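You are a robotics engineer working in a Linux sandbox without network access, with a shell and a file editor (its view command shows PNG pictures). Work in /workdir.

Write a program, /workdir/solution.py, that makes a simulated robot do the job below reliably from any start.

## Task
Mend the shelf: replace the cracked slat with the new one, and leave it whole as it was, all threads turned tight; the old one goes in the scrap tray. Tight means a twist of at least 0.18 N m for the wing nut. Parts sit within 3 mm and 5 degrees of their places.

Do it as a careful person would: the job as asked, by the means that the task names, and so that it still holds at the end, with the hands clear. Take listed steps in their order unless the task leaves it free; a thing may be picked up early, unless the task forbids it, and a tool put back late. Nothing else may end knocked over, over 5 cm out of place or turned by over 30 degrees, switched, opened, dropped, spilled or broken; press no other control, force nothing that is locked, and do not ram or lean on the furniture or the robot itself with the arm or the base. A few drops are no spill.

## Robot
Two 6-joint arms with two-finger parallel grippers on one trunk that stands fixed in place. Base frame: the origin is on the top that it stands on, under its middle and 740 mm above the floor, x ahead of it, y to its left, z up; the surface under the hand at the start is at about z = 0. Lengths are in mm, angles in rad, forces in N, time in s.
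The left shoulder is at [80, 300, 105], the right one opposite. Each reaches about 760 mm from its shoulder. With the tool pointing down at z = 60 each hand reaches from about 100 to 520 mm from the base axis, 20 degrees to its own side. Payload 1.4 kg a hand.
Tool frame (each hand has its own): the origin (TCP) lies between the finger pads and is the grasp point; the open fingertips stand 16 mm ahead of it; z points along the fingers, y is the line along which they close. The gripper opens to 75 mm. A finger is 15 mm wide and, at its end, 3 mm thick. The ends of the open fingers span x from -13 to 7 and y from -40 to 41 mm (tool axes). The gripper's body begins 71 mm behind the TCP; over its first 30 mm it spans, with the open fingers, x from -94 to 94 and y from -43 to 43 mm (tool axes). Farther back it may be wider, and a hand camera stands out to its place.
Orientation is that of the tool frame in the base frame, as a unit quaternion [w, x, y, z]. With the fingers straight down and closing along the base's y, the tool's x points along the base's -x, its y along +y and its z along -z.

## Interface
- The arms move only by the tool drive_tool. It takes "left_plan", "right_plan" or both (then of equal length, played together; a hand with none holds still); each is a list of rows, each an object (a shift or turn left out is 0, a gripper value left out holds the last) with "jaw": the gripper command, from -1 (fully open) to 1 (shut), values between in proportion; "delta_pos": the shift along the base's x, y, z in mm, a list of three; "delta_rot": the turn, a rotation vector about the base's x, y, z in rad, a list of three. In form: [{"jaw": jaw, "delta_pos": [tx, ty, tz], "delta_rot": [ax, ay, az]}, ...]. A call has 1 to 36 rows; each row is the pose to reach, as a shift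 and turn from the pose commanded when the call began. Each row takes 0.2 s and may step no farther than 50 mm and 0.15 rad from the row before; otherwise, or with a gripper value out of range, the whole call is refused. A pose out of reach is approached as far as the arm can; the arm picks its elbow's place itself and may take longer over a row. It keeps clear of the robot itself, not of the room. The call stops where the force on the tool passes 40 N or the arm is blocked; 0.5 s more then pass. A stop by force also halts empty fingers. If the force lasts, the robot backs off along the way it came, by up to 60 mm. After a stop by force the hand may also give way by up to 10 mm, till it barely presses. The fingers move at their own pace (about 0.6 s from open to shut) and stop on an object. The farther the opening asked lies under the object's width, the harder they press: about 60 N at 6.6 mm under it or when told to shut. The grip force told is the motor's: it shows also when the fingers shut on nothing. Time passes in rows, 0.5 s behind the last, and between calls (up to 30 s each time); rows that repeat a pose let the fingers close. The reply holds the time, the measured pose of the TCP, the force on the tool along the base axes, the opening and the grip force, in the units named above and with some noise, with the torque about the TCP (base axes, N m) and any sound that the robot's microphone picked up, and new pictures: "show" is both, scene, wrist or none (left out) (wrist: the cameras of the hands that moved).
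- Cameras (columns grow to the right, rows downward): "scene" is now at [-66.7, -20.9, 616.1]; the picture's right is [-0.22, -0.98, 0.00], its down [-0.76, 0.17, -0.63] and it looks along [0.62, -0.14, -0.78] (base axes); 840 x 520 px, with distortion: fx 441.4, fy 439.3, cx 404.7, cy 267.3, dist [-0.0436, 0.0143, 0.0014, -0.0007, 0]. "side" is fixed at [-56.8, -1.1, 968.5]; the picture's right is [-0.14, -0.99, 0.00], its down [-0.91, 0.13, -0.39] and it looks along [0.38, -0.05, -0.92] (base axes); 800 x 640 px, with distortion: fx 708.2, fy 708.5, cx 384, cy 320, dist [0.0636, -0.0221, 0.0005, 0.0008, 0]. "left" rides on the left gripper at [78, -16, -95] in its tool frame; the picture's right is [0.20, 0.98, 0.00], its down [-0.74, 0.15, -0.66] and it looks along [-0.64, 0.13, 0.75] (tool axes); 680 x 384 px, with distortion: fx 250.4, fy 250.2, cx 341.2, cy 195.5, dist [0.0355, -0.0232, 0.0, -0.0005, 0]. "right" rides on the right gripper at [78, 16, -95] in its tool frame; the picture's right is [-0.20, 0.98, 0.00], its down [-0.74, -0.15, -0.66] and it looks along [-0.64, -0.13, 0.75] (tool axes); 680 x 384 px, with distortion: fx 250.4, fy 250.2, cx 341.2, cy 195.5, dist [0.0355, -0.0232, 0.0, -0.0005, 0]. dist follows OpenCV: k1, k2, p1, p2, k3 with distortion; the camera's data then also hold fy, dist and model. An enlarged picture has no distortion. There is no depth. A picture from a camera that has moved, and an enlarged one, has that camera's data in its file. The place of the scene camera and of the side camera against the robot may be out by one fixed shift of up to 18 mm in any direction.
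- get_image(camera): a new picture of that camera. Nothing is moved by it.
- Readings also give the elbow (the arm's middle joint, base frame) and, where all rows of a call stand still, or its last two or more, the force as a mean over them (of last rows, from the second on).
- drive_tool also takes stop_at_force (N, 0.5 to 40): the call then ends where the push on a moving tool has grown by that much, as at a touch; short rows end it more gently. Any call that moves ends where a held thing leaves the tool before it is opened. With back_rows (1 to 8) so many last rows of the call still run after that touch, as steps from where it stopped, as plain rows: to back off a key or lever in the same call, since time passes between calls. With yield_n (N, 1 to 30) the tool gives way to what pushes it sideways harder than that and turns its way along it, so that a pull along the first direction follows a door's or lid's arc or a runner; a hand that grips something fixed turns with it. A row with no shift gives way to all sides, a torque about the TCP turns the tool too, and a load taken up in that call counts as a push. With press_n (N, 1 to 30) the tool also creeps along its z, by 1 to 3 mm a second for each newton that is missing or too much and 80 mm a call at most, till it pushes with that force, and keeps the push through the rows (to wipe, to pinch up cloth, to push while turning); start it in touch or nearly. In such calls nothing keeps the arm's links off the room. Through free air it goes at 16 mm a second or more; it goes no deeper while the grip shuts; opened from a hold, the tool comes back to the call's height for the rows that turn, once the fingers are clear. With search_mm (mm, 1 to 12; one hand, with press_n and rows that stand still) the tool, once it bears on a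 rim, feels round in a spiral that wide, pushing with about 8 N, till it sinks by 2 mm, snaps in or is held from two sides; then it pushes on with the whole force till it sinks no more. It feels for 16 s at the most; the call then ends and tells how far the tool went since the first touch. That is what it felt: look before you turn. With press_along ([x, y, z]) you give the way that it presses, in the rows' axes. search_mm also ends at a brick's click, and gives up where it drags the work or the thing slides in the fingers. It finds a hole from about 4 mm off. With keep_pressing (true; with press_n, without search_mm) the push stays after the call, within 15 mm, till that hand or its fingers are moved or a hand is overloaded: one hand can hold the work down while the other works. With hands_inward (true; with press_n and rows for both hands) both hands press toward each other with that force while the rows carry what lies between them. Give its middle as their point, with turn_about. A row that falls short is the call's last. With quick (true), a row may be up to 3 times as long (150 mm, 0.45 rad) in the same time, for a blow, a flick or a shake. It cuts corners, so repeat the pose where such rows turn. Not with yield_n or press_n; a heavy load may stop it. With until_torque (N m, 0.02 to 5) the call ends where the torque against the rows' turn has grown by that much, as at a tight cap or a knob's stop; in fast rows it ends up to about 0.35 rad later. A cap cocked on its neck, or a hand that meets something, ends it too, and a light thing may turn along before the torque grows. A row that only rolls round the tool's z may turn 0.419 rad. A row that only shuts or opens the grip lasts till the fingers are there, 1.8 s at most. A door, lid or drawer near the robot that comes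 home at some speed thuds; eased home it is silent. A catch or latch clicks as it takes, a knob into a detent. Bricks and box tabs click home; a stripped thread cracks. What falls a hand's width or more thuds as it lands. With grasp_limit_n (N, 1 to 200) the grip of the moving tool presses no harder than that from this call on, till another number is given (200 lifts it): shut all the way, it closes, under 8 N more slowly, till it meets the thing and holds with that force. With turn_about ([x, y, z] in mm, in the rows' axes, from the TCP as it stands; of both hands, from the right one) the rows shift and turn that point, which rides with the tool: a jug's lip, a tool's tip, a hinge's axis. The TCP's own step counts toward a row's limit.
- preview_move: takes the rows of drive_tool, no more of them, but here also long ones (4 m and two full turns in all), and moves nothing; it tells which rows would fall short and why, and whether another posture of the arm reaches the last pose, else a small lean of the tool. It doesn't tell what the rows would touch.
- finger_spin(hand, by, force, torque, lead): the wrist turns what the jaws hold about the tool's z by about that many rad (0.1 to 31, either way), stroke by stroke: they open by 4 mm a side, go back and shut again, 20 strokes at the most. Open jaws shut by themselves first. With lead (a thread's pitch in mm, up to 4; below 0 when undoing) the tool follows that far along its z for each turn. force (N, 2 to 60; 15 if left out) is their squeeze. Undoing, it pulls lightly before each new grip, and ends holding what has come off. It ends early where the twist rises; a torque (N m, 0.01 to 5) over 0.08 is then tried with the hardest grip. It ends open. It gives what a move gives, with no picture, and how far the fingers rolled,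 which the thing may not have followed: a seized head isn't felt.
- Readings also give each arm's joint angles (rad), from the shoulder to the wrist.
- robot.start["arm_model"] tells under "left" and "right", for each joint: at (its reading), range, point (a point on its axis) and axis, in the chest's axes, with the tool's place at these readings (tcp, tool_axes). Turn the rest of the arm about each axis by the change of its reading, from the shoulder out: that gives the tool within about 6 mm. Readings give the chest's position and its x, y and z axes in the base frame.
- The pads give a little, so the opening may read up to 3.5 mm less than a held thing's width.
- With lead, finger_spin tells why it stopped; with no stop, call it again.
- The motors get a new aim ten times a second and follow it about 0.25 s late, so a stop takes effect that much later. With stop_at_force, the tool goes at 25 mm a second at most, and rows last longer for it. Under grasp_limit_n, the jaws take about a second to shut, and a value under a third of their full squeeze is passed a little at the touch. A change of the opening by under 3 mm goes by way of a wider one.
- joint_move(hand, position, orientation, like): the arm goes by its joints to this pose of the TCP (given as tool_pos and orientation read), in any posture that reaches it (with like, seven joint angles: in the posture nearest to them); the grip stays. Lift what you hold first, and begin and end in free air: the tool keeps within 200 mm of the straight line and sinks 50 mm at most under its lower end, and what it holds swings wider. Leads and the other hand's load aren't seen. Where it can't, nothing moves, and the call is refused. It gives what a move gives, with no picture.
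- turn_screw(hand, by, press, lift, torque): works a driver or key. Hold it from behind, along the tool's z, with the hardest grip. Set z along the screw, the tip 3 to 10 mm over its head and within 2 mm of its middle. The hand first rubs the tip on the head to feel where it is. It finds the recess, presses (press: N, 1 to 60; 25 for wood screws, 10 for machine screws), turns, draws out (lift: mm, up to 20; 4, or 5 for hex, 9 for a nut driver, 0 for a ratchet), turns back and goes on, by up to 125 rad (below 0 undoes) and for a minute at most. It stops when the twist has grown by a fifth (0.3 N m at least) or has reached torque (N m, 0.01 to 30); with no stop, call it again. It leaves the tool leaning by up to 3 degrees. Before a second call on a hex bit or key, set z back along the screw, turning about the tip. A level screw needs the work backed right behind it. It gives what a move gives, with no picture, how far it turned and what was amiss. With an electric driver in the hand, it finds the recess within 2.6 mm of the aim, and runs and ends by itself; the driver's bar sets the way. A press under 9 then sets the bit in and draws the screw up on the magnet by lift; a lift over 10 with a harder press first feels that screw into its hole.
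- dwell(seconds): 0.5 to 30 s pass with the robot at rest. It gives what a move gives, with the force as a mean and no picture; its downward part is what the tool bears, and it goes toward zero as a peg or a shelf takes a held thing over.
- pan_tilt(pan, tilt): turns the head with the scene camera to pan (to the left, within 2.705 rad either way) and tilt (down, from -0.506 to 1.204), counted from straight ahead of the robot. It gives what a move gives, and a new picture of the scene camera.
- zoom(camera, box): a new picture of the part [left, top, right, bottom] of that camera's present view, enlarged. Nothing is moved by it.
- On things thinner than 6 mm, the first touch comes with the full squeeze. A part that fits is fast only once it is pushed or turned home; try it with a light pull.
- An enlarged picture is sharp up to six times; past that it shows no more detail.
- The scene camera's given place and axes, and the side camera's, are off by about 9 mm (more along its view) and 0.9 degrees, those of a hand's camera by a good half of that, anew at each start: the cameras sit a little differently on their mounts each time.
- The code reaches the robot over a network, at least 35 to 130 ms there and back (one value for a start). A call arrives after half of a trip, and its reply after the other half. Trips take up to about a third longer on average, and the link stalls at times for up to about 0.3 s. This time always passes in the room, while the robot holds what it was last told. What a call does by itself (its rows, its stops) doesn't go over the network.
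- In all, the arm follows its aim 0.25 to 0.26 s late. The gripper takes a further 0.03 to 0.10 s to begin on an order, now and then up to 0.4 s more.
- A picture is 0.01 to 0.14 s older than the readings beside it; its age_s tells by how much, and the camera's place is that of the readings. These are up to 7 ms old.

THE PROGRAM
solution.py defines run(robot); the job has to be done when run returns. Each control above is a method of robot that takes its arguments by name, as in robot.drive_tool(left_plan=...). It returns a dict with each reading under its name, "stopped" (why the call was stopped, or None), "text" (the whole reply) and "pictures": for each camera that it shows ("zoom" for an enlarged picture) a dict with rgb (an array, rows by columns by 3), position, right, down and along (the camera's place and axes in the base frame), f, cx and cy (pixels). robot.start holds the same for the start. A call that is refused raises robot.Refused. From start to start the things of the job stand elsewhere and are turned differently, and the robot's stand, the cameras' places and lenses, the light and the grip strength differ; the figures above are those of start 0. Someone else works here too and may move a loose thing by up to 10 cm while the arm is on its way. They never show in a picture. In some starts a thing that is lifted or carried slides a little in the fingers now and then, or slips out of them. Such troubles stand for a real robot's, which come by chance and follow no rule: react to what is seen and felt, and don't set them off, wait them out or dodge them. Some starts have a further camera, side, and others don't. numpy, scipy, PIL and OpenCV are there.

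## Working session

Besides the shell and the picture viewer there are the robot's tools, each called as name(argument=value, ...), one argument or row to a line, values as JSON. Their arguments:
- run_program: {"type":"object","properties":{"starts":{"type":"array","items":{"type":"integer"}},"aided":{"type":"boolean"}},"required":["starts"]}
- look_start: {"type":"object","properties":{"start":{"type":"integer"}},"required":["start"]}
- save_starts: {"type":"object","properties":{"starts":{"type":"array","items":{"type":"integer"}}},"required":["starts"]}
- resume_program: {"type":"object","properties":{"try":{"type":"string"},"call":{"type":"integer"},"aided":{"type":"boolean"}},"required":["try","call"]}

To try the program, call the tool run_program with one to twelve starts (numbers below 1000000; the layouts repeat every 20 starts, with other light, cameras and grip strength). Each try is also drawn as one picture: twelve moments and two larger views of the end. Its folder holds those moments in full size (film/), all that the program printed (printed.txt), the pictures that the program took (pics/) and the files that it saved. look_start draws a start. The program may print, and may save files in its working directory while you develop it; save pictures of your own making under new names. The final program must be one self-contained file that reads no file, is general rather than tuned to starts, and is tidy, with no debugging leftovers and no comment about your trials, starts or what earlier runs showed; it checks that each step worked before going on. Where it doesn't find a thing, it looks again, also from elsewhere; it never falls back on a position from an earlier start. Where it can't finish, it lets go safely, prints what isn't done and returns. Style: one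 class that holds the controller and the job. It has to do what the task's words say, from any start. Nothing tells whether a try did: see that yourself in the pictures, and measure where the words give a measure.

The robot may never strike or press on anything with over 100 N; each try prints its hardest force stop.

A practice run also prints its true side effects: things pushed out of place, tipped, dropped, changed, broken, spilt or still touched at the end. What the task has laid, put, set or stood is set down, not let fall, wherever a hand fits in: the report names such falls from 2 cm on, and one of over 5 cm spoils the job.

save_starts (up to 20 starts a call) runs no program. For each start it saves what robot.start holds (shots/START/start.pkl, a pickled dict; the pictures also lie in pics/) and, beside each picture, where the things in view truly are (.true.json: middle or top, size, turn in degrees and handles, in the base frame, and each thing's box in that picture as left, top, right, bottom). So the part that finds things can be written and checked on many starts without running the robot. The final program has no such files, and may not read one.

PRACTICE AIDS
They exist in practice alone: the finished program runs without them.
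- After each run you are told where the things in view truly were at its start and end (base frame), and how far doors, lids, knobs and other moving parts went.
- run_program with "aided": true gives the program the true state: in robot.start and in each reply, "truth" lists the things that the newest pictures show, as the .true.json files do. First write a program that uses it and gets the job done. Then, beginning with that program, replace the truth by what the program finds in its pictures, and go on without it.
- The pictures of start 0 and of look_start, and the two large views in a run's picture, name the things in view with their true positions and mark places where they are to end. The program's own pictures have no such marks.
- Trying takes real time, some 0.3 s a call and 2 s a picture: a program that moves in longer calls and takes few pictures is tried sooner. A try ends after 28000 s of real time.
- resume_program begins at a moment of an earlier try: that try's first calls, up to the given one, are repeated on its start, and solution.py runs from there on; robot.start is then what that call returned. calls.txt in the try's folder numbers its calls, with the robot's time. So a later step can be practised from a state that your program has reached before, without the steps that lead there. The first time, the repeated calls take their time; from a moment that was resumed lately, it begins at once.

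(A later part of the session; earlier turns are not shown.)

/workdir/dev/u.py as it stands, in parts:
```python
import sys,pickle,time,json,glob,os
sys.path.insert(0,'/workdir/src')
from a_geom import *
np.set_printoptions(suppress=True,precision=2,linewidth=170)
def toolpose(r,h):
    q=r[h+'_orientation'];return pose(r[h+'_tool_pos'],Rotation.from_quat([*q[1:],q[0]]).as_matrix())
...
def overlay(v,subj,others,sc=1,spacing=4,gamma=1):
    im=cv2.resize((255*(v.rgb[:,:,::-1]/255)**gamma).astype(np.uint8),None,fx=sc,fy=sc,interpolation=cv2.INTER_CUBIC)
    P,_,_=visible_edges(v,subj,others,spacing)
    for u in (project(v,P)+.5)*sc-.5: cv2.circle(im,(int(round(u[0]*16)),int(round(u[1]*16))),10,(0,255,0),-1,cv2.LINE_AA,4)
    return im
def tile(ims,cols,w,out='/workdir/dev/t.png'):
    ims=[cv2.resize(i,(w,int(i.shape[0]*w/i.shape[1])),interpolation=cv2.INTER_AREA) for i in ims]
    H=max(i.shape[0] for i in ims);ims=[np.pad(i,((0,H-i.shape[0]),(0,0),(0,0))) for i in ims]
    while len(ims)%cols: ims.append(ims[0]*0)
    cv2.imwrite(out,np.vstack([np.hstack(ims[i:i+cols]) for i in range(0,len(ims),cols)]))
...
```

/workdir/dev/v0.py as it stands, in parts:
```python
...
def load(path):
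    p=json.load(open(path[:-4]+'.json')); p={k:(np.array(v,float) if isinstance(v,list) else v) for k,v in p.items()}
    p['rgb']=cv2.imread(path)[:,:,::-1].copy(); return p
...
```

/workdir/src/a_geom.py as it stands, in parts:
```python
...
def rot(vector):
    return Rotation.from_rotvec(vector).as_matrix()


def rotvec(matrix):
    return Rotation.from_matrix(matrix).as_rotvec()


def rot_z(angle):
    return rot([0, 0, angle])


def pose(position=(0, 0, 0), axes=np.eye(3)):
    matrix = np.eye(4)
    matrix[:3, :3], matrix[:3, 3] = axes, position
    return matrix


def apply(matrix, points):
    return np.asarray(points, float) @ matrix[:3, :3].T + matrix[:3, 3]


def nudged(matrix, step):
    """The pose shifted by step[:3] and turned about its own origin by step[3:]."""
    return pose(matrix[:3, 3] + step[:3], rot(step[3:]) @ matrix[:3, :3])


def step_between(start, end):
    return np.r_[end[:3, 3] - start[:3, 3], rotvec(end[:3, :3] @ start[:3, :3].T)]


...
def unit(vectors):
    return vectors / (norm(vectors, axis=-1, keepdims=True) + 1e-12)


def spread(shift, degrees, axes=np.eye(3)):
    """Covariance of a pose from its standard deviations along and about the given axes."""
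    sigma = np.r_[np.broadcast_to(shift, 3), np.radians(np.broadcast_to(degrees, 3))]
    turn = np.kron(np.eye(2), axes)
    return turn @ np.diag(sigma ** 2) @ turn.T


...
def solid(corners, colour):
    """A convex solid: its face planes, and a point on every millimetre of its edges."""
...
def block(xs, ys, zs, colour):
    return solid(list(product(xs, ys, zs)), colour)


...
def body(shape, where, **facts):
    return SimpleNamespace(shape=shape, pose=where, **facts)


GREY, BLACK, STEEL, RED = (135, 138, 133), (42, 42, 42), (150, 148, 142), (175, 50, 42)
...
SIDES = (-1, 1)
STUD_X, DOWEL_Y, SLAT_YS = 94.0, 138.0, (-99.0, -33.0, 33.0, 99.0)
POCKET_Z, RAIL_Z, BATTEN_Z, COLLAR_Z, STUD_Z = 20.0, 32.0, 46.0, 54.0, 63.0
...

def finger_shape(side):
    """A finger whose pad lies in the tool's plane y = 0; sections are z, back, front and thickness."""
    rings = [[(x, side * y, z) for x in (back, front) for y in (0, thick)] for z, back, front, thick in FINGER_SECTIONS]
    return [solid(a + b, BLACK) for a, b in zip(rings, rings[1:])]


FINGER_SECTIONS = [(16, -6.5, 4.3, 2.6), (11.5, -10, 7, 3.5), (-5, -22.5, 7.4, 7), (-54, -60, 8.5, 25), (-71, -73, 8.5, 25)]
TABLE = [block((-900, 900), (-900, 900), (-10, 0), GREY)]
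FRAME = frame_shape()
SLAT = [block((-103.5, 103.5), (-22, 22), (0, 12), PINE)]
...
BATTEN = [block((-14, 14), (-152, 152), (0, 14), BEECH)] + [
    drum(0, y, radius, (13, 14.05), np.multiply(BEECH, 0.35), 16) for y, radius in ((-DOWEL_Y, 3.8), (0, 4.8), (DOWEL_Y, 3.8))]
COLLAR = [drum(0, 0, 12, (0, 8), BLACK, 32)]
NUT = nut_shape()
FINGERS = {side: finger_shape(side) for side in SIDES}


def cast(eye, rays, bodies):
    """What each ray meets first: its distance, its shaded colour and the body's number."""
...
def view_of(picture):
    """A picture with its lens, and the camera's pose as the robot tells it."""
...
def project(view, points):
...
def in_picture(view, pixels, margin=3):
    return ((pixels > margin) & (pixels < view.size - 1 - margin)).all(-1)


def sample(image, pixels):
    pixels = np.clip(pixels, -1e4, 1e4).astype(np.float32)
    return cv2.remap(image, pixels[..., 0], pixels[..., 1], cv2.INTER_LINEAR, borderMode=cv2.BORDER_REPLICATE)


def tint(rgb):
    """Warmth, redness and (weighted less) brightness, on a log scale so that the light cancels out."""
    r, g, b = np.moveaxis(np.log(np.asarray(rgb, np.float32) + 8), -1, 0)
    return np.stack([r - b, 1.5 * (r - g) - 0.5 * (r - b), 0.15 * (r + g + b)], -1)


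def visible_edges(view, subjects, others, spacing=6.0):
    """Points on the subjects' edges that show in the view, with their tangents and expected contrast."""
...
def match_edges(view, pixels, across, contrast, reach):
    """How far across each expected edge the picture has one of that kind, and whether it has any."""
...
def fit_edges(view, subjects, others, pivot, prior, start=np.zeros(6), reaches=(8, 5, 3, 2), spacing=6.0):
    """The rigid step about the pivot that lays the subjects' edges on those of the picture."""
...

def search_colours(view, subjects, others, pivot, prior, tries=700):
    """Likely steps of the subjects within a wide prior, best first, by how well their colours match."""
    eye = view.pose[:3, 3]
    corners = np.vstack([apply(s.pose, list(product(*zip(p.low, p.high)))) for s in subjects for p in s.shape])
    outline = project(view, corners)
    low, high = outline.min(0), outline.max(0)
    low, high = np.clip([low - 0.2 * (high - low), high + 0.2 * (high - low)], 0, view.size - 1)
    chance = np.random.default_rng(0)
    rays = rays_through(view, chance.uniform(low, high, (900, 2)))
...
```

View /workdir/dev/t.png

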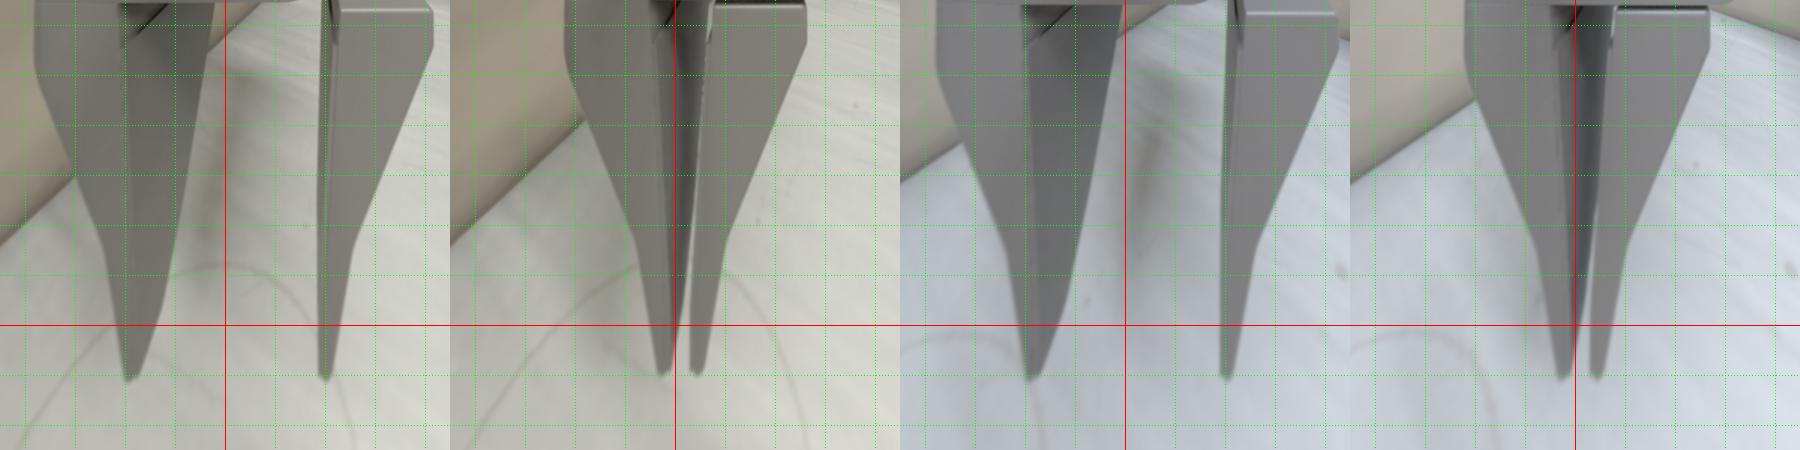

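```bash
cd /workdir; cat > dev/e8.py <<'E'
from u import *
from scipy.optimize import least_squares
S0=np.array([(16,-6.5,4.3,0,2.0),(11.5,-10,7,0,2.4),(-13,-28,5,1.2,7),(-49,-55,1,4,25),(-60,-62,0,4.5,25)],float)
def verts(S,side): return np.array([(x,side*y,z) for z,b,f,i,o in S for x in(b,f) for y in(i,o)])
def shape(S,side):
    V=verts(S,side);return [solid(V[4*k:4*k+8],BLACK) for k in range(len(S)-1)]
H=[]
for s in (1,6,12):
    L=pickle.load(open(f'/workdir/runs/004_start{s}/log.pkl','rb'))
    for h in('right','left'):
        J=[r for k,hh,r in L if k=='jaw' and hh==h];Z=[r['pictures']['zoom'] for k,hh,r in L if k=='fz' and hh==h]
        vs=[view_of(z) for z in Z];M=inv(toolpose(J[0],h))@vs[0].pose
        for v in vs: v.pose=M
        H.append(dict(v=vs,g=[j[h+'_finger_gap'] for j in J],n=(s,h)))
S=S0.copy()
def bod(sh,T,g): return [body(sh[s],T@pose((0,s*g/2,0))) for s in SIDES]
sh={s:shape(S,s) for s in SIDES}
for d in H:
    pr=spread(6,.7);B=bod(sh,pose(),d['g'][0]);pv=np.zeros(3)
    f=max([fit_edges(d['v'][0],B,[],pv,pr,st,(12,8,5,3)) for st in search_colours(d['v'][0],B,[],pv,pr)],key=lambda f:f.count);d['x']=f.step;print(d['n'],f.step,f.share)
for reach in (8,6,4,3,3,2):
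    sh={s:shape(S,s) for s in SIDES};O=[]
    for n,d in enumerate(H):
        for v,g in zip(d['v'],d['g']):
            B=bod(sh,nudged(pose(),d['x']),g)
            for b,o,s in((B[0],B[1],-1),(B[1],B[0],1)):
                P,D,C=visible_edges(v,[b],[o],5);k=norm(C,axis=1)>.3;P,D,C=P[k],D[k],C[k]
                u=project(v,P);ac=unit(project(v,P+.1*D)-u)[:,::-1]*(-1,1);off,ok=match_edges(v,u,ac,C,reach)
                Pl=apply(inv(b.pose),P);V=verts(S,s);Wt=np.zeros((len(P),len(V)));bd=np.full(len(P),9.)
                for a,c in combinations(range(len(V)),2):
                    if c//4-a//4>1: continue
                    e=V[c]-V[a];t=np.clip((Pl-V[a])@e/(e@e),0,1);ds=norm(Pl-V[a]-t[:,None]*e,axis=1);m=ds<bd
                    bd[m]=ds[m];Wt[m]=0;Wt[m,a]=1-t[m];Wt[m,c]=t[m]
                ok&=Pl[:,2]>-52
                O.append((n,v,g,s,Wt[ok],(u+off[:,None]*ac)[ok],ac[ok]))
    sig=np.array([(.01,3,1,.3,1),(2,3,.01,.3,1),(5,5,5,2,3),(5,5,5,3,5),(1,3,3,3,3)])
    def F(x):
        Sx=x[:25].reshape(5,5);X=x[25:].reshape(-1,6);V={s:verts(Sx,s) for s in SIDES};Ts=[nudged(pose(),a) for a in X]
        return np.concatenate([((project(v,apply(Ts[n],Wt@V[s]+(0,s*g/2,0)))-t)*ac).sum(1) for n,v,g,s,Wt,t,ac in O]+[((Sx-S0)/sig).ravel(),(X/[8,8,8,.005,.005,.005]).ravel(),(Sx[4]-Sx[3])[[2,4]]*3])
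    o=least_squares(F,np.r_[S.ravel(),np.ravel([d['x'] for d in H])],loss='soft_l1',f_scale=.5,max_nfev=15,x_scale='jac')
    S=o.x[:25].reshape(5,5)
    for n,d in enumerate(H): d['x']=o.x[25+6*n:31+6*n]
    print(reach,len(o.fun),np.median(abs(o.fun)))
print(S)
for d in H: print(d['n'],d['x']*[1,1,1,57,57,57],(inv(nudged(pose(),d['x']))@d['v'][0].pose)[:3,3])
sh={s:shape(S,s) for s in SIDES}
tile([overlay(d['v'][i%3],bod(sh,nudged(pose(),d['x']),d['g'][i%3]),[],spacing=8) for i,d in enumerate(H)],3,600)
E
python3 dev/e8.py
```

```text
(1, 'right') [ 4.43 -2.   10.19 -0.01  0.    0.02] 0.42435424354243545
(1, 'left') [-13.85  -0.06  -6.51  -0.01   0.01   0.01] 0.145748987854251
(6, 'right') [ 5.77 -1.11  8.25 -0.02 -0.    0.01] 0.37992831541218636
(6, 'left') [ 0.27  3.58  1.49  0.02 -0.01 -0.01] 0.2857142857142857
(12, 'right') [-14.26  -2.47  13.43  -0.01  -0.     0.02] 0.4696969696969697
(12, 'left') [-20.99   1.94  -8.6   -0.01   0.01   0.  ] 0.3588516746411483
8 2667 0.44372889576776003
6 2889 0.33547841455498906
4 2912 0.2967802918738034
3 3091 0.28904538135737057
3 3160 0.2932196062963954
2 2921 0.28552013817531247
[[ 16.    -6.87   4.3    0.91   2.  ]
 [ 14.39  -5.27   7.     0.02   2.86]
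 [-11.44 -24.6    7.78   0.52   7.42]
 [-48.01 -56.42   9.67   3.05  22.37]
 [-51.36 -63.66   8.95   2.97  24.1 ]]
(1, 'right') [ 3.74 -2.84  1.19  0.44  2.56 -0.22] [ 79.68  18.06 -92.58]
(1, 'left') [-12.29  -2.53 -14.62  -0.49   3.74   0.62] [ 95.08 -15.7  -73.99]
(6, 'right') [ 4.91 -2.19 -1.   -0.04  1.95 -0.32] [ 75.24  18.65 -91.69]
(6, 'left') [-2.85  3.01  5.64 -0.12  2.19  0.02] [ 83.94 -17.68 -96.94]
(12, 'right') [-15.69  -2.8    8.15  -0.15   1.82   0.27] [ 94.55  18.83 -98.84]
(12, 'left') [-22.84   2.06 -12.02  -0.8    2.39   0.95] [103.64 -17.29 -78.65]
```

View /workdir/dev/t.png

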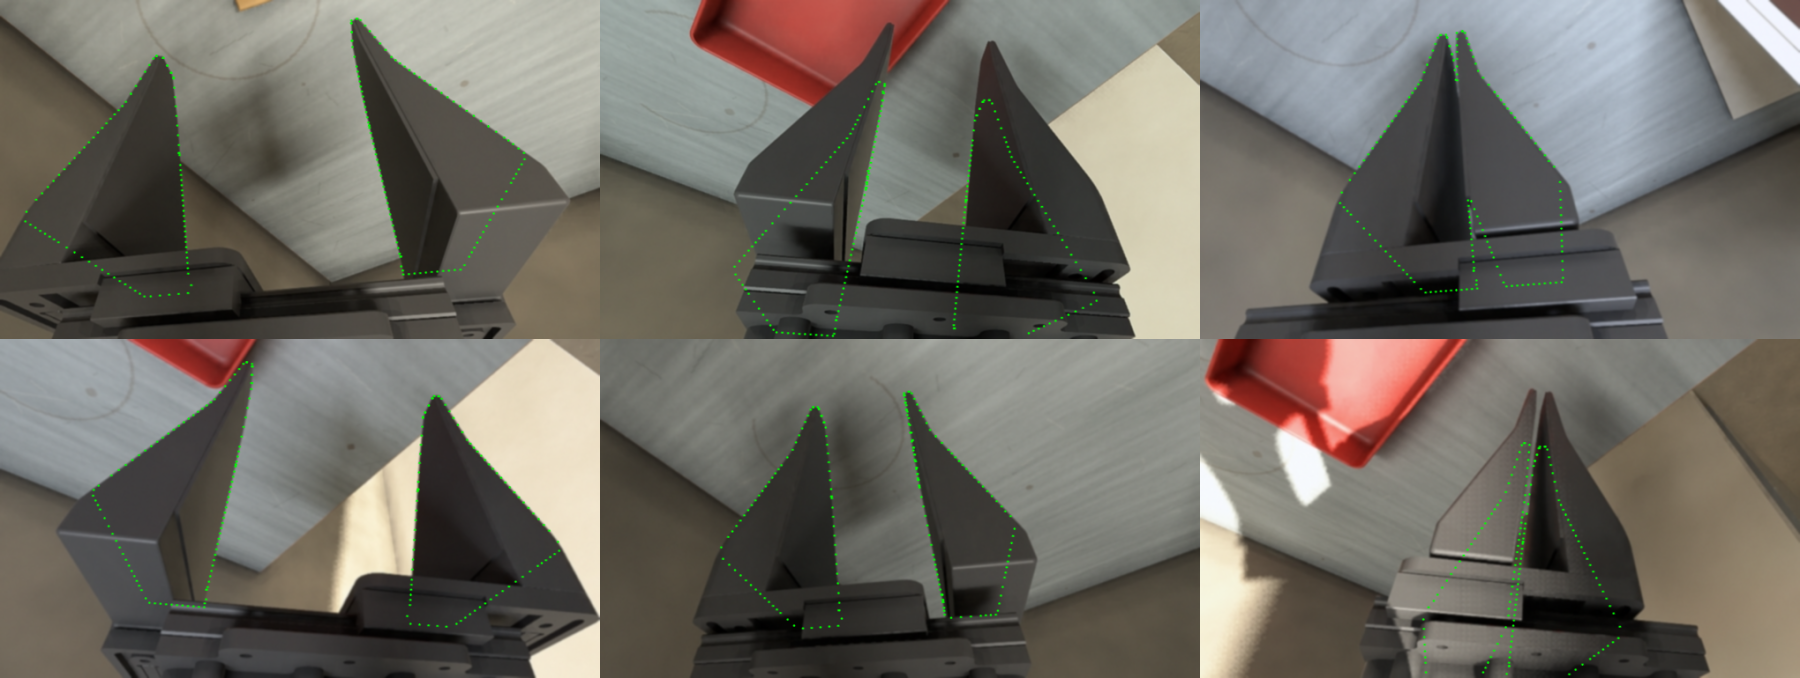

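```bash
cd /workdir; python3 - <<'E'
s=open('src/a_geom.py').read()
open('dev/old_search.py','w').write(s[s.index('def search_colours'):])
s=s[:s.index('def search_colours')]+'''def search_edges(view, subjects, others, pivot, prior, tries=900):
    """Likely steps of the subjects within a wide prior, best first, found by an annealed random search."""
    points, tangents, contrast = visible_edges(view, subjects, others)
    if len(points) < 8:
        return [np.zeros(6)]
    chance, root = np.random.default_rng(0), np.linalg.cholesky(prior)
    chosen = np.argsort(-norm(contrast, axis=1) * chance.uniform(0.2, 1, len(points)))[:350]
    arms, tangents, contrast = points[chosen] - pivot, tangents[chosen], unit(contrast[chosen])
    tints, best = tint(view.rgb), np.zeros((1, 6))
    for width, span in ((1.1, 9), (0.45, 7), (0.25, 5), (0.14, 3.5), (0.08, 2.5), (0.04, 2)):
        count = tries * (3 if len(best) == 1 else 1)
        draws = best[chance.integers(len(best), size=count)] + width * chance.normal(size=(count, 6))
        draws[:len(best)] = best
        steps = draws @ root.T
        turns = rot(steps[:, 3:]).transpose(0, 2, 1)
        moved = pivot + steps[:, None, :3] + arms @ turns
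        pixels = project(view, moved)
        across = span * unit(project(view, moved + 0.1 * tangents @ turns) - pixels)[..., ::-1] * (-1, 1)
        blurred = cv2.GaussianBlur(tints, (0, 0), span / 2)
        change = ((sample(blurred, pixels + across) - sample(blurred, pixels - across)) * contrast).sum(2)
        match = np.where(in_picture(view, pixels), np.tanh(change / 0.25), 0.3).mean(1)
        ranked = draws[np.argsort(0.002 * (draws ** 2).sum(1) - match)[:150]]
        crowded = np.tril(norm(ranked[:, None] - ranked, axis=2) < 3 * width, -1).sum(1)
        best = ranked[crowded < 3][:24]
    return list(best[:12:4] @ root.T)
'''
open('src/a_geom.py','w').write(s)
for f in ('dev/e8.py','dev/e5.py'):
    s=open(f).read().replace('search_colours','search_edges').replace('spread(6,.7)','spread(8,.7)').replace("(16,-6.5,4.3,0,2.0),(11.5,-10,7,0,2.4),(-13,-28,5,1.2,7),(-49,-55,1,4,25),(-60,-62,0,4.5,25)","(16,-6.5,4.3,0,2.4),(13,-9,7,0,2.9),(-12,-26,6.5,.5,7.4),(-49,-58,7,3,22.4),(-60,-66,7,3,23)").replace("X/[8,8,8,.005,.005,.005]","X/[8,8,8,.005,.001,.005]").replace("(2,3,.01,.3,1)","(.3,.5,.01,.1,1)").replace("(.01,3,1,.3,1)","(.01,1,1,.1,1)").replace("(1,3,3,3,3)","(.01,3,3,3,3)")
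    open(f,'w').write(s)
E
cp dev/poses.pkl dev/poses0.pkl; python3 dev/e5.py >/dev/null; python3 -c "
import sys;sys.path.insert(0,'dev')
from u import *
a,b=[pickle.load(open(f,'rb')) for f in('dev/poses.pkl','dev/poses0.pkl')]
for s in a: print(np.sort([norm(x['true'][:3,3]-y['true'][:3,3]) for x,y in zip(a[s][1:],b[s][1:])])[-6:])
"; python3 dev/e8.py
```

```text
[0.06 0.07 0.08 0.12 0.12 0.18]
[0.15 0.16 0.17 0.17 0.22 0.38]
[0.1  0.1  0.12 0.12 0.15 0.19]
(1, 'right') [ 4.31 -2.56  1.93  0.01  0.    0.  ] 0.6052631578947368
(1, 'left') [ 2.02 -2.44  6.59 -0.    0.   -0.  ] 0.5536912751677853
(6, 'right') [ 5.62 -1.86 -0.25 -0.   -0.01  0.  ] 0.594059405940594
(6, 'left') [-1.73  2.8   4.35 -0.01 -0.01 -0.01] 0.5348837209302325
(12, 'right') [-15.05  -2.78   9.21  -0.01  -0.     0.  ] 0.6379928315412187
(12, 'left') [-9.33  2.49 11.02 -0.01  0.01  0.01] 0.4306049822064057
8 3451 0.270556505982804
6 3682 0.2636495743941465
4 3615 0.24966479254476842
3 3593 0.25687153279381236
3 3547 0.26223069774926083
2 3470 0.24591658413005923
[[ 16.    -6.22   4.22   1.29   2.4 ]
 [ 13.18  -5.09   7.    -0.01   2.84]
 [-12.52 -25.94   6.86   0.43   7.4 ]
 [-47.94 -58.84   7.57   3.03  21.79]
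 [-60.   -66.94   6.34   3.2   27.44]]
(1, 'right') [ 4.24 -2.83  2.13  0.41  0.6  -0.26] [ 75.95  18.13 -96.19]
(1, 'left') [ 1.87 -2.44  6.78 -0.22  0.58 -0.15] [  77.11  -14.85 -100.62]
(6, 'right') [ 5.44 -2.16 -0.15 -0.09  0.   -0.36] [ 71.53  18.73 -95.04]
(6, 'left') [-2.36  3.    6.65 -0.1   0.25  0.03] [  80.1   -17.72 -100.74]
(12, 'right') [-15.14  -2.77   9.04  -0.16  -0.07   0.26] [  90.66   18.84 -102.8 ]
(12, 'left') [-9.5   2.25  9.48 -0.45 -0.23  0.17] [  86.74  -16.35 -104.68]
```

View /workdir/dev/t.png

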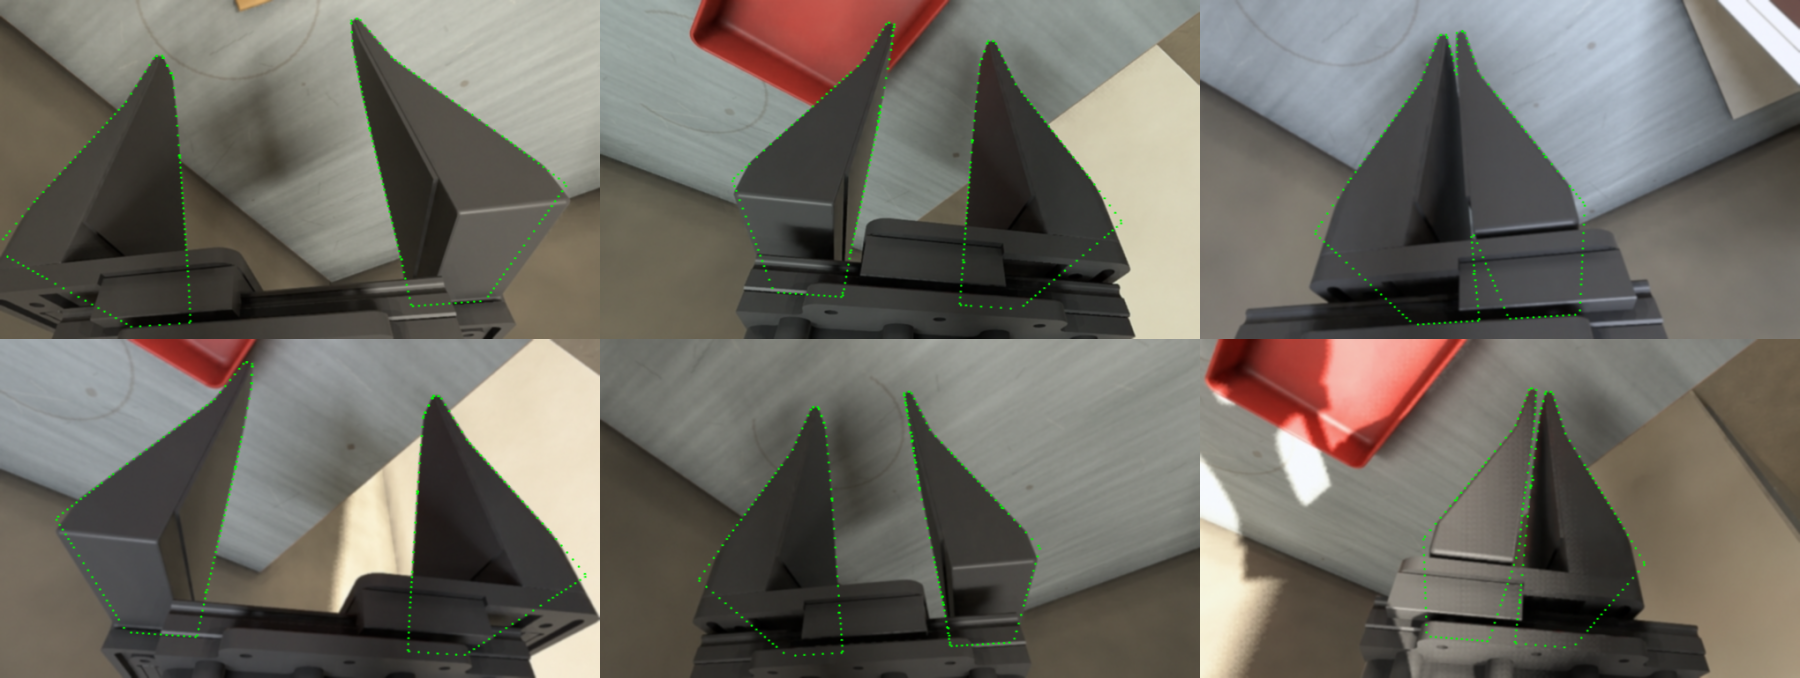

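```bash
cd /workdir; python3 - <<'E'
s=open('src/a_geom.py').read()
a=s.index('def finger_shape');b=s.index('TABLE = ')
s=s[:a]+'''def finger_shape(side):
    """A finger of the shut gripper; each section gives z, then the span in x and the span in y."""
    sections = [(16, (-5.5, 4.2), (0.8, 2.4)), (13.2, (-6.5, 7), (0, 2.85)), (-12.5, (-26, 6.9), (0.45, 7.4)),
                (-48, (-58.8, 7.6), (3, 21.8)), (-60, (-67, 6.5), (3.2, 24))]
    rings = [[(x, side * y, z) for x in xs for y in ys] for z, xs, ys in sections]
    return [solid(a + b, BLACK) for a, b in zip(rings, rings[1:])]


'''+s[b:]
s=s.replace("FINGERS = {side: finger_shape(side) for side in SIDES}\n","FINGERS = {side: finger_shape(side) for side in SIDES}\nPALM = [block((-90, 4), (-45, 45), (-90, -60), BLACK)]\n")
s+='''

def top_view(view, height, centre, half, cell):
    """The picture as seen from above on a level plane, with each cell's point and whether it is seen."""
    axes = [np.arange(c - h, c + h + cell / 2, cell) for c, h in zip(centre, half)]
    points = np.stack(np.meshgrid(*axes, [height], indexing="ij"), -1)[:, :, 0]
    pixels = project(view, points)
    return sample(view.rgb, pixels), points, in_picture(view, pixels)


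def find_on_table(view, bodies, height, half, region, yaws, usable=None, cell=4.0):
    """Where in a region (centre, half size) a flat thing matches best: its score and its pose."""
    rgb, points, seen = top_view(view, height, *region, cell)
    if usable is not None:
        seen &= usable(points)
    if not seen.any():
        return 0.0, pose()
    hues = tint(rgb)[..., :2]
    hues = (hues - np.percentile(hues[seen], 30, axis=0).astype(np.float32)) * seen[..., None]
    radius = int(norm(half) / cell) + 1
    offsets = np.stack(np.meshgrid(*[np.arange(-radius, radius + 1) * cell] * 2, [height], indexing="ij"), -1)[:, :, 0]
    best, eye = (-np.inf, pose()), np.array([0, 0, 1e5])
    for yaw in yaws:
        local = offsets @ rot_z(yaw)
        inside = (np.abs(local[..., :2]) <= half).all(-1).astype(np.float32)
        colours = cast(eye, unit(local.reshape(-1, 3) - eye), bodies)[1].reshape(local.shape)
        pattern = tint(colours)[..., :2] * inside[..., None]
        match = sum(cv2.filter2D(hues[..., k], -1, pattern[..., k], borderType=cv2.BORDER_CONSTANT) for k in range(2))
        energy = cv2.filter2D((hues ** 2).sum(-1), -1, inside, borderType=cv2.BORDER_CONSTANT)
        score = 2 * match / (energy + (pattern ** 2).sum())
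        cell_index = np.unravel_index(score.argmax(), score.shape)
        if score.max() > best[0]:
            best = float(score.max()), pose(points[cell_index] * (1, 1, 0), rot_z(yaw))
    return best
'''
open('src/a_geom.py','w').write(s)
E
cat > src/b_ctrl.py <<'E'


# ---------------------------------------------------------------- the controller and the job

DOWN = np.diag([-1.0, 1.0, -1.0])
OPEN, FINGERTIP = 75.0, 16.0
JOINTS = [0, 1, 3, 4, 5, 6]
STICTION = np.array([0.012, 0.009, 0.009, 0.012, 0.012, 0.012])
ERROR_SIGMA = np.r_[[0.03] * 6, 15, 15, 4, 0.01, 0.015, 0.02, 0.015, 0.01, 0.02, [1.0] * 3, [0.006] * 3]
PLAY_SIGMA = np.r_[0.7, 0.7, 0.5, [0.0025] * 3]


class Unfinished(Exception):
    """A step could not be done."""


def hand_axes(yaw, lean):
    """The tool pointing down, leaning towards its camera about the line of closing, then turned by yaw."""
    return rot_z(yaw) @ rot([0, -lean, 0]) @ DOWN


class ShelfMender:
    def __init__(self, robot):
        self.robot, self.readings = robot, dict(robot.start)
        self.base = pose()
        self.frame, self.table = body(FRAME, pose()), body(TABLE, pose())
        self.slats = [self.part("slat", SLAT, (0, y, POCKET_Z)) for y in SLAT_YS]
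        self.battens = [self.part("batten", BATTEN, (s * STUD_X, 0, RAIL_Z)) for s in SIDES]
        self.collars = [self.part("collar", COLLAR, (s * STUD_X, 0, BATTEN_Z)) for s in SIDES]
        self.nuts = [self.part("wing nut", NUT, (s * STUD_X, 0, COLLAR_Z)) for s in SIDES]
        self.parts = self.slats + self.battens + self.collars + self.nuts
        self.arms = [self.make_arm(name) for name in ("right", "left")]

    @staticmethod
    def part(name, shape, home):
        return body(shape, pose(home), name=name, home=pose(home), seated=True)

    # ------------------------------------------------------------ kinematics

    def make_arm(self, name):
        model = self.readings["arm_model"][name]
        chest = np.array(self.readings["chest position"])
        points, axes = np.array(model["point"])[JOINTS] + chest, np.array(model["axis"])[JOINTS]
        tool = pose(model["tcp"] + chest, np.transpose(model["tool_axes"]))
        wrist = points[5] + axes[5] * ((points[4] - points[5]) @ axes[5])
        arm = SimpleNamespace(
            name=name, foot=np.r_[points[0, :2], points[1, 2]], wrist=apply(inv(tool), wrist),
            links=[norm((points[1] - points[0])[:2]), *norm(np.diff([*points[1:4], wrist], axis=0), axis=1)],
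            signs=np.sign(axes[range(6), [2, 1, 1, 1, 0, 2]]), errors=np.zeros(len(ERROR_SIGMA) + 6),
            doubt=np.diag(np.r_[ERROR_SIGMA, PLAY_SIGMA] ** 2), held=None, grip=None, gap=OPEN)
        ends = arm.signs[:, None] * (np.array(model["range"])[JOINTS] - np.array(model["at"])[JOINTS, None])
        arm.limits = np.sort(self.posture(arm, tool).angles[:, None] + ends, axis=1)
        arm.aim = arm.last_look = arm.rest = self.reading(arm)
        arm.lens = view_of(self.readings["pictures"][name])
        arm.mount = inv(arm.aim) @ arm.lens.pose
        return arm

    def posture(self, arm, reading):
        """The joint angles, joint places and Jacobian that go with a tool pose as the motors read it."""
        tool = inv(self.base) @ reading
        offset, upper, fore, drop = arm.links
        wrist = apply(tool, arm.wrist) - arm.foot
        swing = np.arctan2(wrist[1], wrist[0])
        pitch, sway, roll = Rotation.from_matrix(rot_z(-swing) @ tool[:3, :3] @ DOWN).as_euler("YXZ")
        wrist = np.array([norm(wrist[:2]), 0, wrist[2]])
        knuckle = wrist + drop * np.array([np.sin(pitch), 0, np.cos(pitch)])
        span = np.hypot(knuckle[0] - offset, knuckle[2])
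        bend = np.arccos(np.clip((span ** 2 - upper ** 2 - fore ** 2) / (2 * upper * fore), -1, 1))
        raising = np.arctan2(knuckle[0] - offset, knuckle[2]) - np.arctan2(fore * np.sin(bend), upper + fore * np.cos(bend))
        elbow = (offset + upper * np.sin(raising), 0, upper * np.cos(raising))
        plane = self.base @ pose(arm.foot, rot_z(swing))
        places = apply(plane, [(0, 0, 0), (offset, 0, 0), elbow, knuckle, wrist, wrist])
        axes = np.array([(0, 0, 1), *[(0, 1, 0)] * 3, (np.cos(pitch), 0, -np.sin(pitch))]) @ plane[:3, :3].T
        axes = np.vstack([axes, -reading[:3, 2]])
        return SimpleNamespace(angles=np.array([swing, raising, bend, pitch - raising - bend, sway, roll]), places=places,
                               axes=axes, jacobian=np.c_[np.cross(axes, reading[:3, 3] - places), axes].T)

    def room(self, arm, target):
        """How far (rad) the nearest joint is from its end, or the elbow from straight, at a true tool pose."""
        angles = self.posture(arm, self.reading_for(arm, target, 1)).angles
        return min((angles - arm.limits[:, 0]).min(), (arm.limits[:, 1] - angles).min(), 0.5 * (angles[2] - 0.25))

    def error_terms(self, arm, reading):
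        """How joint offsets, the stand's place, sag, the tool's seat and play each move the tool."""
        posture, tool = self.posture(arm, reading), reading[:3, 3]
        stand = np.r_[np.cross(np.eye(3), tool - posture.places[0]).T, np.eye(3)]
        moments = np.cross(apply(reading, (-40, 0, -110)) - posture.places, (0, 0, -1))
        sag = posture.jacobian * (moments * posture.axes).sum(1) / 250
        return np.c_[posture.jacobian, np.eye(6)[:, :3], stand, sag[:, [1, 2, 4]], np.kron(np.eye(2), reading[:3, :3]), np.eye(6)]

    def reading(self, arm):
        w, x, y, z = self.readings[arm.name + "_orientation"]
        return self.base @ pose(self.readings[arm.name + "_tool_pos"], Rotation.from_quat([x, y, z, w]).as_matrix())

    def corrected(self, arm, reading):
        return nudged(reading, self.error_terms(arm, reading) @ arm.errors)

    def tool(self, arm):
        """Where the tool truly is, as far as is known."""
        return self.corrected(arm, self.reading(arm))

    def aimed(self, arm):
        """Where the tool would truly come to rest if nothing held it."""
        return self.corrected(arm, arm.aim)

    def reading_for(self, arm, target, rounds=3):
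        reading = target
        for _ in range(rounds):
            reading = nudged(target, -self.error_terms(arm, reading) @ arm.errors)
        return reading

    def opening(self, arm):
        return self.readings[arm.name + "_finger_gap"]

    def force(self, arm):
        return np.array(self.readings[arm.name + "_ft_force"])

    # ------------------------------------------------------------ moving

    def send(self, arm, aims, gap=None, **options):
        """Plays poses, given as the motors should read them, as rows.  Returns why the robot stopped, if it did."""
        arm.gap = arm.gap if gap is None else gap
        jaw = float(np.clip(1 - 2 * arm.gap / OPEN, -1, 1))
        for first in range(0, len(aims), 36):
            batch = aims[first:first + 36]
            steps = [step_between(arm.aim, aim).reshape(2, 3) @ self.base[:3, :3] for aim in batch]
            plan = [{"jaw": jaw, "delta_pos": shift.tolist(), "delta_rot": turn.tolist()} for shift, turn in steps]
            self.readings.update(self.robot.drive_tool(**{arm.name + "_plan": plan}, **options))
            arm.aim = self.reading(arm) if self.readings["stopped"] else batch[-1]
            if arm.held is not None:
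                arm.held.pose = self.tool(arm) @ arm.grip
            if self.readings["stopped"]:
                return self.readings["stopped"]
        return None

    def path(self, arm, targets, pace=30.0, turning=0.14):
        """Rows that lead through true tool poses in straight lines."""
        aims = [arm.aim]
        for target in targets:
            start = aims[-1]
            step = step_between(start, self.reading_for(arm, target))
            count = int(max(norm(step[:3]) / pace, norm(step[3:]) / turning)) + 1
            aims += [nudged(start, step * (k + 1) / count) for k in range(count)]
        return aims[1:]

    def shiver(self, arm, aim, size=1.0):
        """Rows that rock every joint less and less, so that friction leaves it where it is aimed."""
        swing = size * self.posture(arm, aim).jacobian @ (STICTION * (1, 1, -1, -1, -1, 1))
        return [nudged(aim, swing * share) for share in (1, -1, 0.85, -0.8, 0.7, -0.6, 0.5, -0.4, 0.2, 0)]

    def settle(self, arm, targets=(), pace=30.0, **options):
        """Moves through the targets and lets the joints come to rest free of friction."""
        aims = self.path(arm, targets, pace) or [arm.aim]
        return self.send(arm, aims + self.shiver(arm, aims[-1]), **options)

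    def reach(self, arm, target, tolerance=0.6, pace=30.0, **options):
        """Brings the tool to a pose in free air."""
        for _ in range(3):
            stopped = self.settle(arm, [target], pace, **options)
            arm.aim = self.reading(arm)
            miss = step_between(self.tool(arm), target)
            if stopped or max(norm(miss[:3]), 100 * norm(miss[3:])) < tolerance:
                break
        return stopped

    # ------------------------------------------------------------ looking

    def hand_bodies(self, arm, tool=None):
        tool = self.tool(arm) if tool is None else tool
        return [body(FINGERS[s], tool @ pose((0, s * self.opening(arm) / 2, 0))) for s in SIDES] + [body(PALM, tool)]

    def landmarks(self):
        return [self.frame] + [part for part in self.parts if part.seated]

    def bystanders(self, subjects):
        """Everything but the subjects: what may hide them or show behind them."""
        things = [self.frame, self.table] + self.parts + [b for arm in self.arms for b in self.hand_bodies(arm)]
        return [thing for thing in things if not any(thing is subject for subject in subjects)]

    def picture(self, camera, lens, point=None, enlarged=1.0):
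        """A new view of a camera, enlarged round a point; lens is its whole view, truly placed."""
        if enlarged == 1.0:
            view = view_of(self.robot.get_image(camera=camera)["pictures"][camera])
        else:
            half = lens.size / enlarged / 2
            middle = np.clip(project(lens, point), half, lens.size - half)
            box = [int(edge) for edge in np.r_[middle - half, middle + half].round()]
            view = view_of(self.robot.zoom(camera=camera, box=box)["pictures"]["zoom"])
        view.pose = lens.pose
        return view

    def hand_picture(self, arm, point=None, enlarged=1.0):
        arm.lens.pose = self.tool(arm) @ arm.mount
        return self.picture(arm.name, arm.lens, point, enlarged)

    @staticmethod
    def best_fit(view, subjects, others, pivot, prior, wide):
        """Fits the subjects' edges, after a search of the whole prior if it is wide."""
        starts = search_edges(view, subjects, others, pivot, prior) if wide else [np.zeros(6)]
        rough = max((fit_edges(view, subjects, others, pivot, prior, start, (10, 6, 4, 3)) for start in starts), key=lambda f: f.count)
        return fit_edges(view, subjects, others, pivot, prior, rough.step, (4, 3, 2.5))

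    def calibrate_camera(self, arm):
        """Finds how the hand's camera truly sits, from the outline of the open fingers."""
        tool = self.tool(arm)
        view = self.hand_picture(arm, apply(tool, (0, 0, -15)), 1.6)
        fingers = [body(b.shape[:3], b.pose) for b in self.hand_bodies(arm)[:2]]
        fit = self.best_fit(view, fingers, [], tool[:3, 3], spread(8, (0.6, 0.3, 0.6), tool[:3, :3]), True)
        if fit.share > 0.55:
            arm.mount = inv(nudged(tool, fit.step)) @ view.pose
        return fit.share > 0.55

    def look(self, arm, point=None, enlarged=1.0):
        """Takes a picture with the hand's camera and learns from the shelf in it where the hand truly is."""
        reading = self.reading(arm)
        travel = step_between(arm.last_look, reading)
        memory = 0.8 * np.exp(-norm(travel[:3]) / 100 - norm(travel[3:]))
        fading = np.r_[np.ones(len(ERROR_SIGMA)), np.full(6, memory)]
        arm.errors, arm.last_look = arm.errors * fading, reading
        arm.doubt = arm.doubt * np.outer(fading, fading) + np.diag(np.r_[0 * ERROR_SIGMA, PLAY_SIGMA] ** 2) * (1 - memory ** 2)
        view, terms = self.hand_picture(arm, point, enlarged), self.error_terms(arm, reading)
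        prior, marks = terms @ arm.doubt @ terms.T, self.landmarks()
        arguments = view, marks, self.bystanders(marks), self.tool(arm)[:3, 3]
        fit = self.best_fit(*arguments, prior + spread(0.5, 0.1), np.trace(prior[:3, :3]) > 9)
        if fit.share < 0.5:
            fit = max(fit, self.best_fit(*arguments, prior + spread(3, 0.7), True), key=lambda f: f.count)
        view.placed = fit.share > 0.42 and fit.count > 60
        if view.placed:
            information = inv(inv(fit.information + 1e-3 * inv(prior)) + spread(0.1, 0.05))
            arm.doubt = inv(inv(arm.doubt) + terms.T @ information @ terms)
            arm.errors = arm.errors - arm.doubt @ terms.T @ information @ fit.step
            view.pose = self.tool(arm) @ arm.mount
        if arm.held is not None:
            arm.held.pose = self.tool(arm) @ arm.grip
        return view

    def find_shelf(self, view):
        """The shelf's pose in the frame in which a head camera's view is told, or None."""
        marks = self.landmarks()
        region = (380, 0), (300, 500)
        score, guess = find_on_table(view, marks, 36, (135, 185), region, np.radians(np.arange(-30, 31, 5)))
        moved = [body(mark.shape, guess @ mark.pose) for mark in marks]
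        fit = self.best_fit(view, moved, [], guess[:3, 3], spread(12, 2), True)
        return nudged(guess, fit.step) if score > 0.5 and fit.share > 0.35 else None
E
cat > dev/build.sh <<'E'
#!/bin/bash
# build.sh [debug-file]: concatenates src into core.py (final) and solution.py (with debug tail if given)
cd /workdir; cat src/[a-z]_*.py > core.py; cat core.py "$@" > solution.py; python3 -m py_compile solution.py
E
chmod +x dev/build.sh; dev/build.sh; sed -i "s#sys.path.insert(0,'/workdir/src')#sys.path.insert(0,'/workdir')#; s/from a_geom import/from core import/" dev/u.py
cat > dev/e9.py <<'E'
from u import *
for s in range(20):
    d=pickle.load(open(f'/workdir/shots/{s}/start.pkl','rb'));t=time.time()
    tr=[t for t in json.load(open(f'/workdir/shots/{s}/pics/000_scene.true.json'))['things'] if t['name']=='shelf frame'][0]
    m=ShelfMender(SimpleNamespace(start=d));v=view_of(d['pictures']['scene'])
    sc,g=find_on_table(v,m.landmarks(),36,(135,185),((380,0),(300,500)),np.radians(np.arange(-30,31,5)))
    T=m.find_shelf(v);c=np.array(tr['centre'])*[1,1,0]
    out=[]
    for a in m.arms:
        tool=m.tool(a);f=m.best_fit(a.lens,[body(b.shape[:3],b.pose) for b in m.hand_bodies(a)[:2]],[],tool[:3,3],spread(8,(.6,.3,.6)),True);out+=[round(f.share,2),f.step[:3]]
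    print(s,round(sc,2),g[:3,3]-c,T[:3,3]-c,np.degrees(rotvec(T[:3,:3])),*out,round(time.time()-t,1))
print(a.links,a.wrist,a.limits,m.posture(a,a.aim).angles)
E
python3 dev/e9.py
```

```text
0 0.79 [-32.   5.   0.] [-11.11   1.23 -18.46] [-0.15 -0.1   0.78] 0.6 [ 0.51  6.17 11.63] 0.54 [-5.7  -2.74  3.75] 3.8
1 0.79 [-28. -15.   0.] [ -6.43 -14.01 -22.32] [-0.24  1.05 -0.11] 0.56 [-4.18 -2.3  -1.54] 0.46 [-1.04 -2.41 -6.83] 3.6
2 0.85 [-10.   3.   0.] [-2.   -0.35  3.48] [-0.91 -0.55  0.64] 0.59 [ 1.63 -2.24  2.6 ] 0.53 [ 7.92  3.92 -2.36] 3.4
3 0.83 [-22.  -9.   0.] [-8.08 -9.33  5.28] [ 0.08  0.06 -0.26] 0.58 [ 1.91 -4.37  2.91] 0.52 [ 2.14 -4.51  0.71] 3.3
4 0.84 [-14.  -5.   0.] [ 0.83 -2.46 -1.3 ] [-1.38 -0.23  0.73] 0.55 [-0.51 -1.77  4.28] 0.55 [-6.1  -1.04  1.85] 3.2
5 0.84 [-18.  19.   0.] [-5.35 14.99 -0.67] [-0.21 -0.33  0.14] 0.54 [-1.86  0.11 -2.22] 0.51 [ 4.16  2.37 -2.64] 3.3
6 0.83 [-6.  3.  0.] [1.77 3.86 3.97] [-0.78 -0.41 -0.02] 0.56 [-5.52 -2.5   0.8 ] 0.56 [ 1.08  3.12 -6.37] 3.5
7 0.83 [-6. -1.  0.] [ 15.77  -0.26 -10.01] [-0.62 -0.49  0.3 ] 0.57 [3.34 1.62 0.01] 0.21 [ 3.93  9.01 13.3 ] 3.5
8 0.83 [-10.  19.   0.] [ 2.43 18.19 -7.46] [ 0.15 -0.62 -0.37] 0.28 [-0.55 -2.43 13.27] 0.36 [-2.4   2.15 -2.8 ] 3.3
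9 0.84 [-34.  -1.   0.] [-17.75  -1.84  -1.56] [0.15 0.53 0.01] 0.29 [12.25  2.01 10.69] 0.32 [-0.99 -1.06 11.42] 3.2
10 0.8 [-18.  11.   0.] [-5.86 10.82 -9.55] [ 1.02  0.06 -0.43] 0.53 [ 6.71 -5.09 -8.39] 0.27 [-0.78 -6.26 12.1 ] 3.2
11 0.83 [-2.  5.  0.] [ 5.75  3.78 13.17] [-1.06 -1.21  0.74] 0.55 [ 1.15 -1.46 -2.42] 0.43 [ 6.31  3.28 -8.79] 3.2
12 0.85 [-6. 11.  0.] [-1.22 10.33  2.75] [-0.21 -0.13  0.06] 0.57 [14.36 -3.68 -8.93] 0.42 [ 8.54  2.21 -9.4 ] 3.1
13 0.82 [-6. -1.  0.] [10.57 -5.08 -7.53] [-0.8  -0.45  0.34] 0.56 [ 7.85  0.71 -4.9 ] 0.44 [-11.42  -5.17  -3.83] 3.3
14 0.83 [-22.  11.   0.] [-0.09  8.76 -9.81] [ 0.31 -0.27 -0.15] 0.5 [-6.73  3.14  7.13] 0.52 [-0.38 -3.5   5.78] 3.2
15 0.75 [-14.  15.   0.] [  6.7   13.77 -26.96] [0.78 0.06 0.24] 0.49 [ 6.98  3.65 -6.85] 0.58 [-1.76 -0.36  3.08] 3.2
16 0.84 [-10.  15.   0.] [-2.12 14.05 10.42] [ 0.2  -0.84 -0.21] 0.53 [-1.22 -1.37 -3.81] 0.45 [-6.53  3.25  1.87] 3.2
17 0.83 [-2.  3.  0.] [14.57  0.75 -4.08] [-0.19 -0.57 -0.55] 0.54 [-1.33 -5.08 -7.7 ] 0.5 [-4.79 -1.87  1.84] 3.1
18 0.85 [-10.  -3.   0.] [-8.99 -4.35  8.52] [-1.04 -0.51  0.15] 0.56 [ 8.7   2.52 -4.35] 0.43 [ 1.08 -0.28 -2.12] 3.2
19 0.84 [2. 9. 0.] [8.83 7.16 2.7 ] [ 0.34 -0.75  0.3 ] 0.53 [-8.8  -1.57  6.43] 0.22 [-6.66 -1.72  5.55] 3.3
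[np.float64(20.00099997500125), np.float64(264.03372890598655), np.float64(252.2140559128297), np.float64(73.91583275969703)] [ -44.     -0.03 -166.34] [[-3.02  2.58]
 [-1.54  2.06]
 [-0.2   2.81]
 [-4.44 -1.37]
 [-1.54  1.54]
 [-2.06  2.06]] [-0.01  0.44  1.13 -1.55 -0.01  0.01]
```

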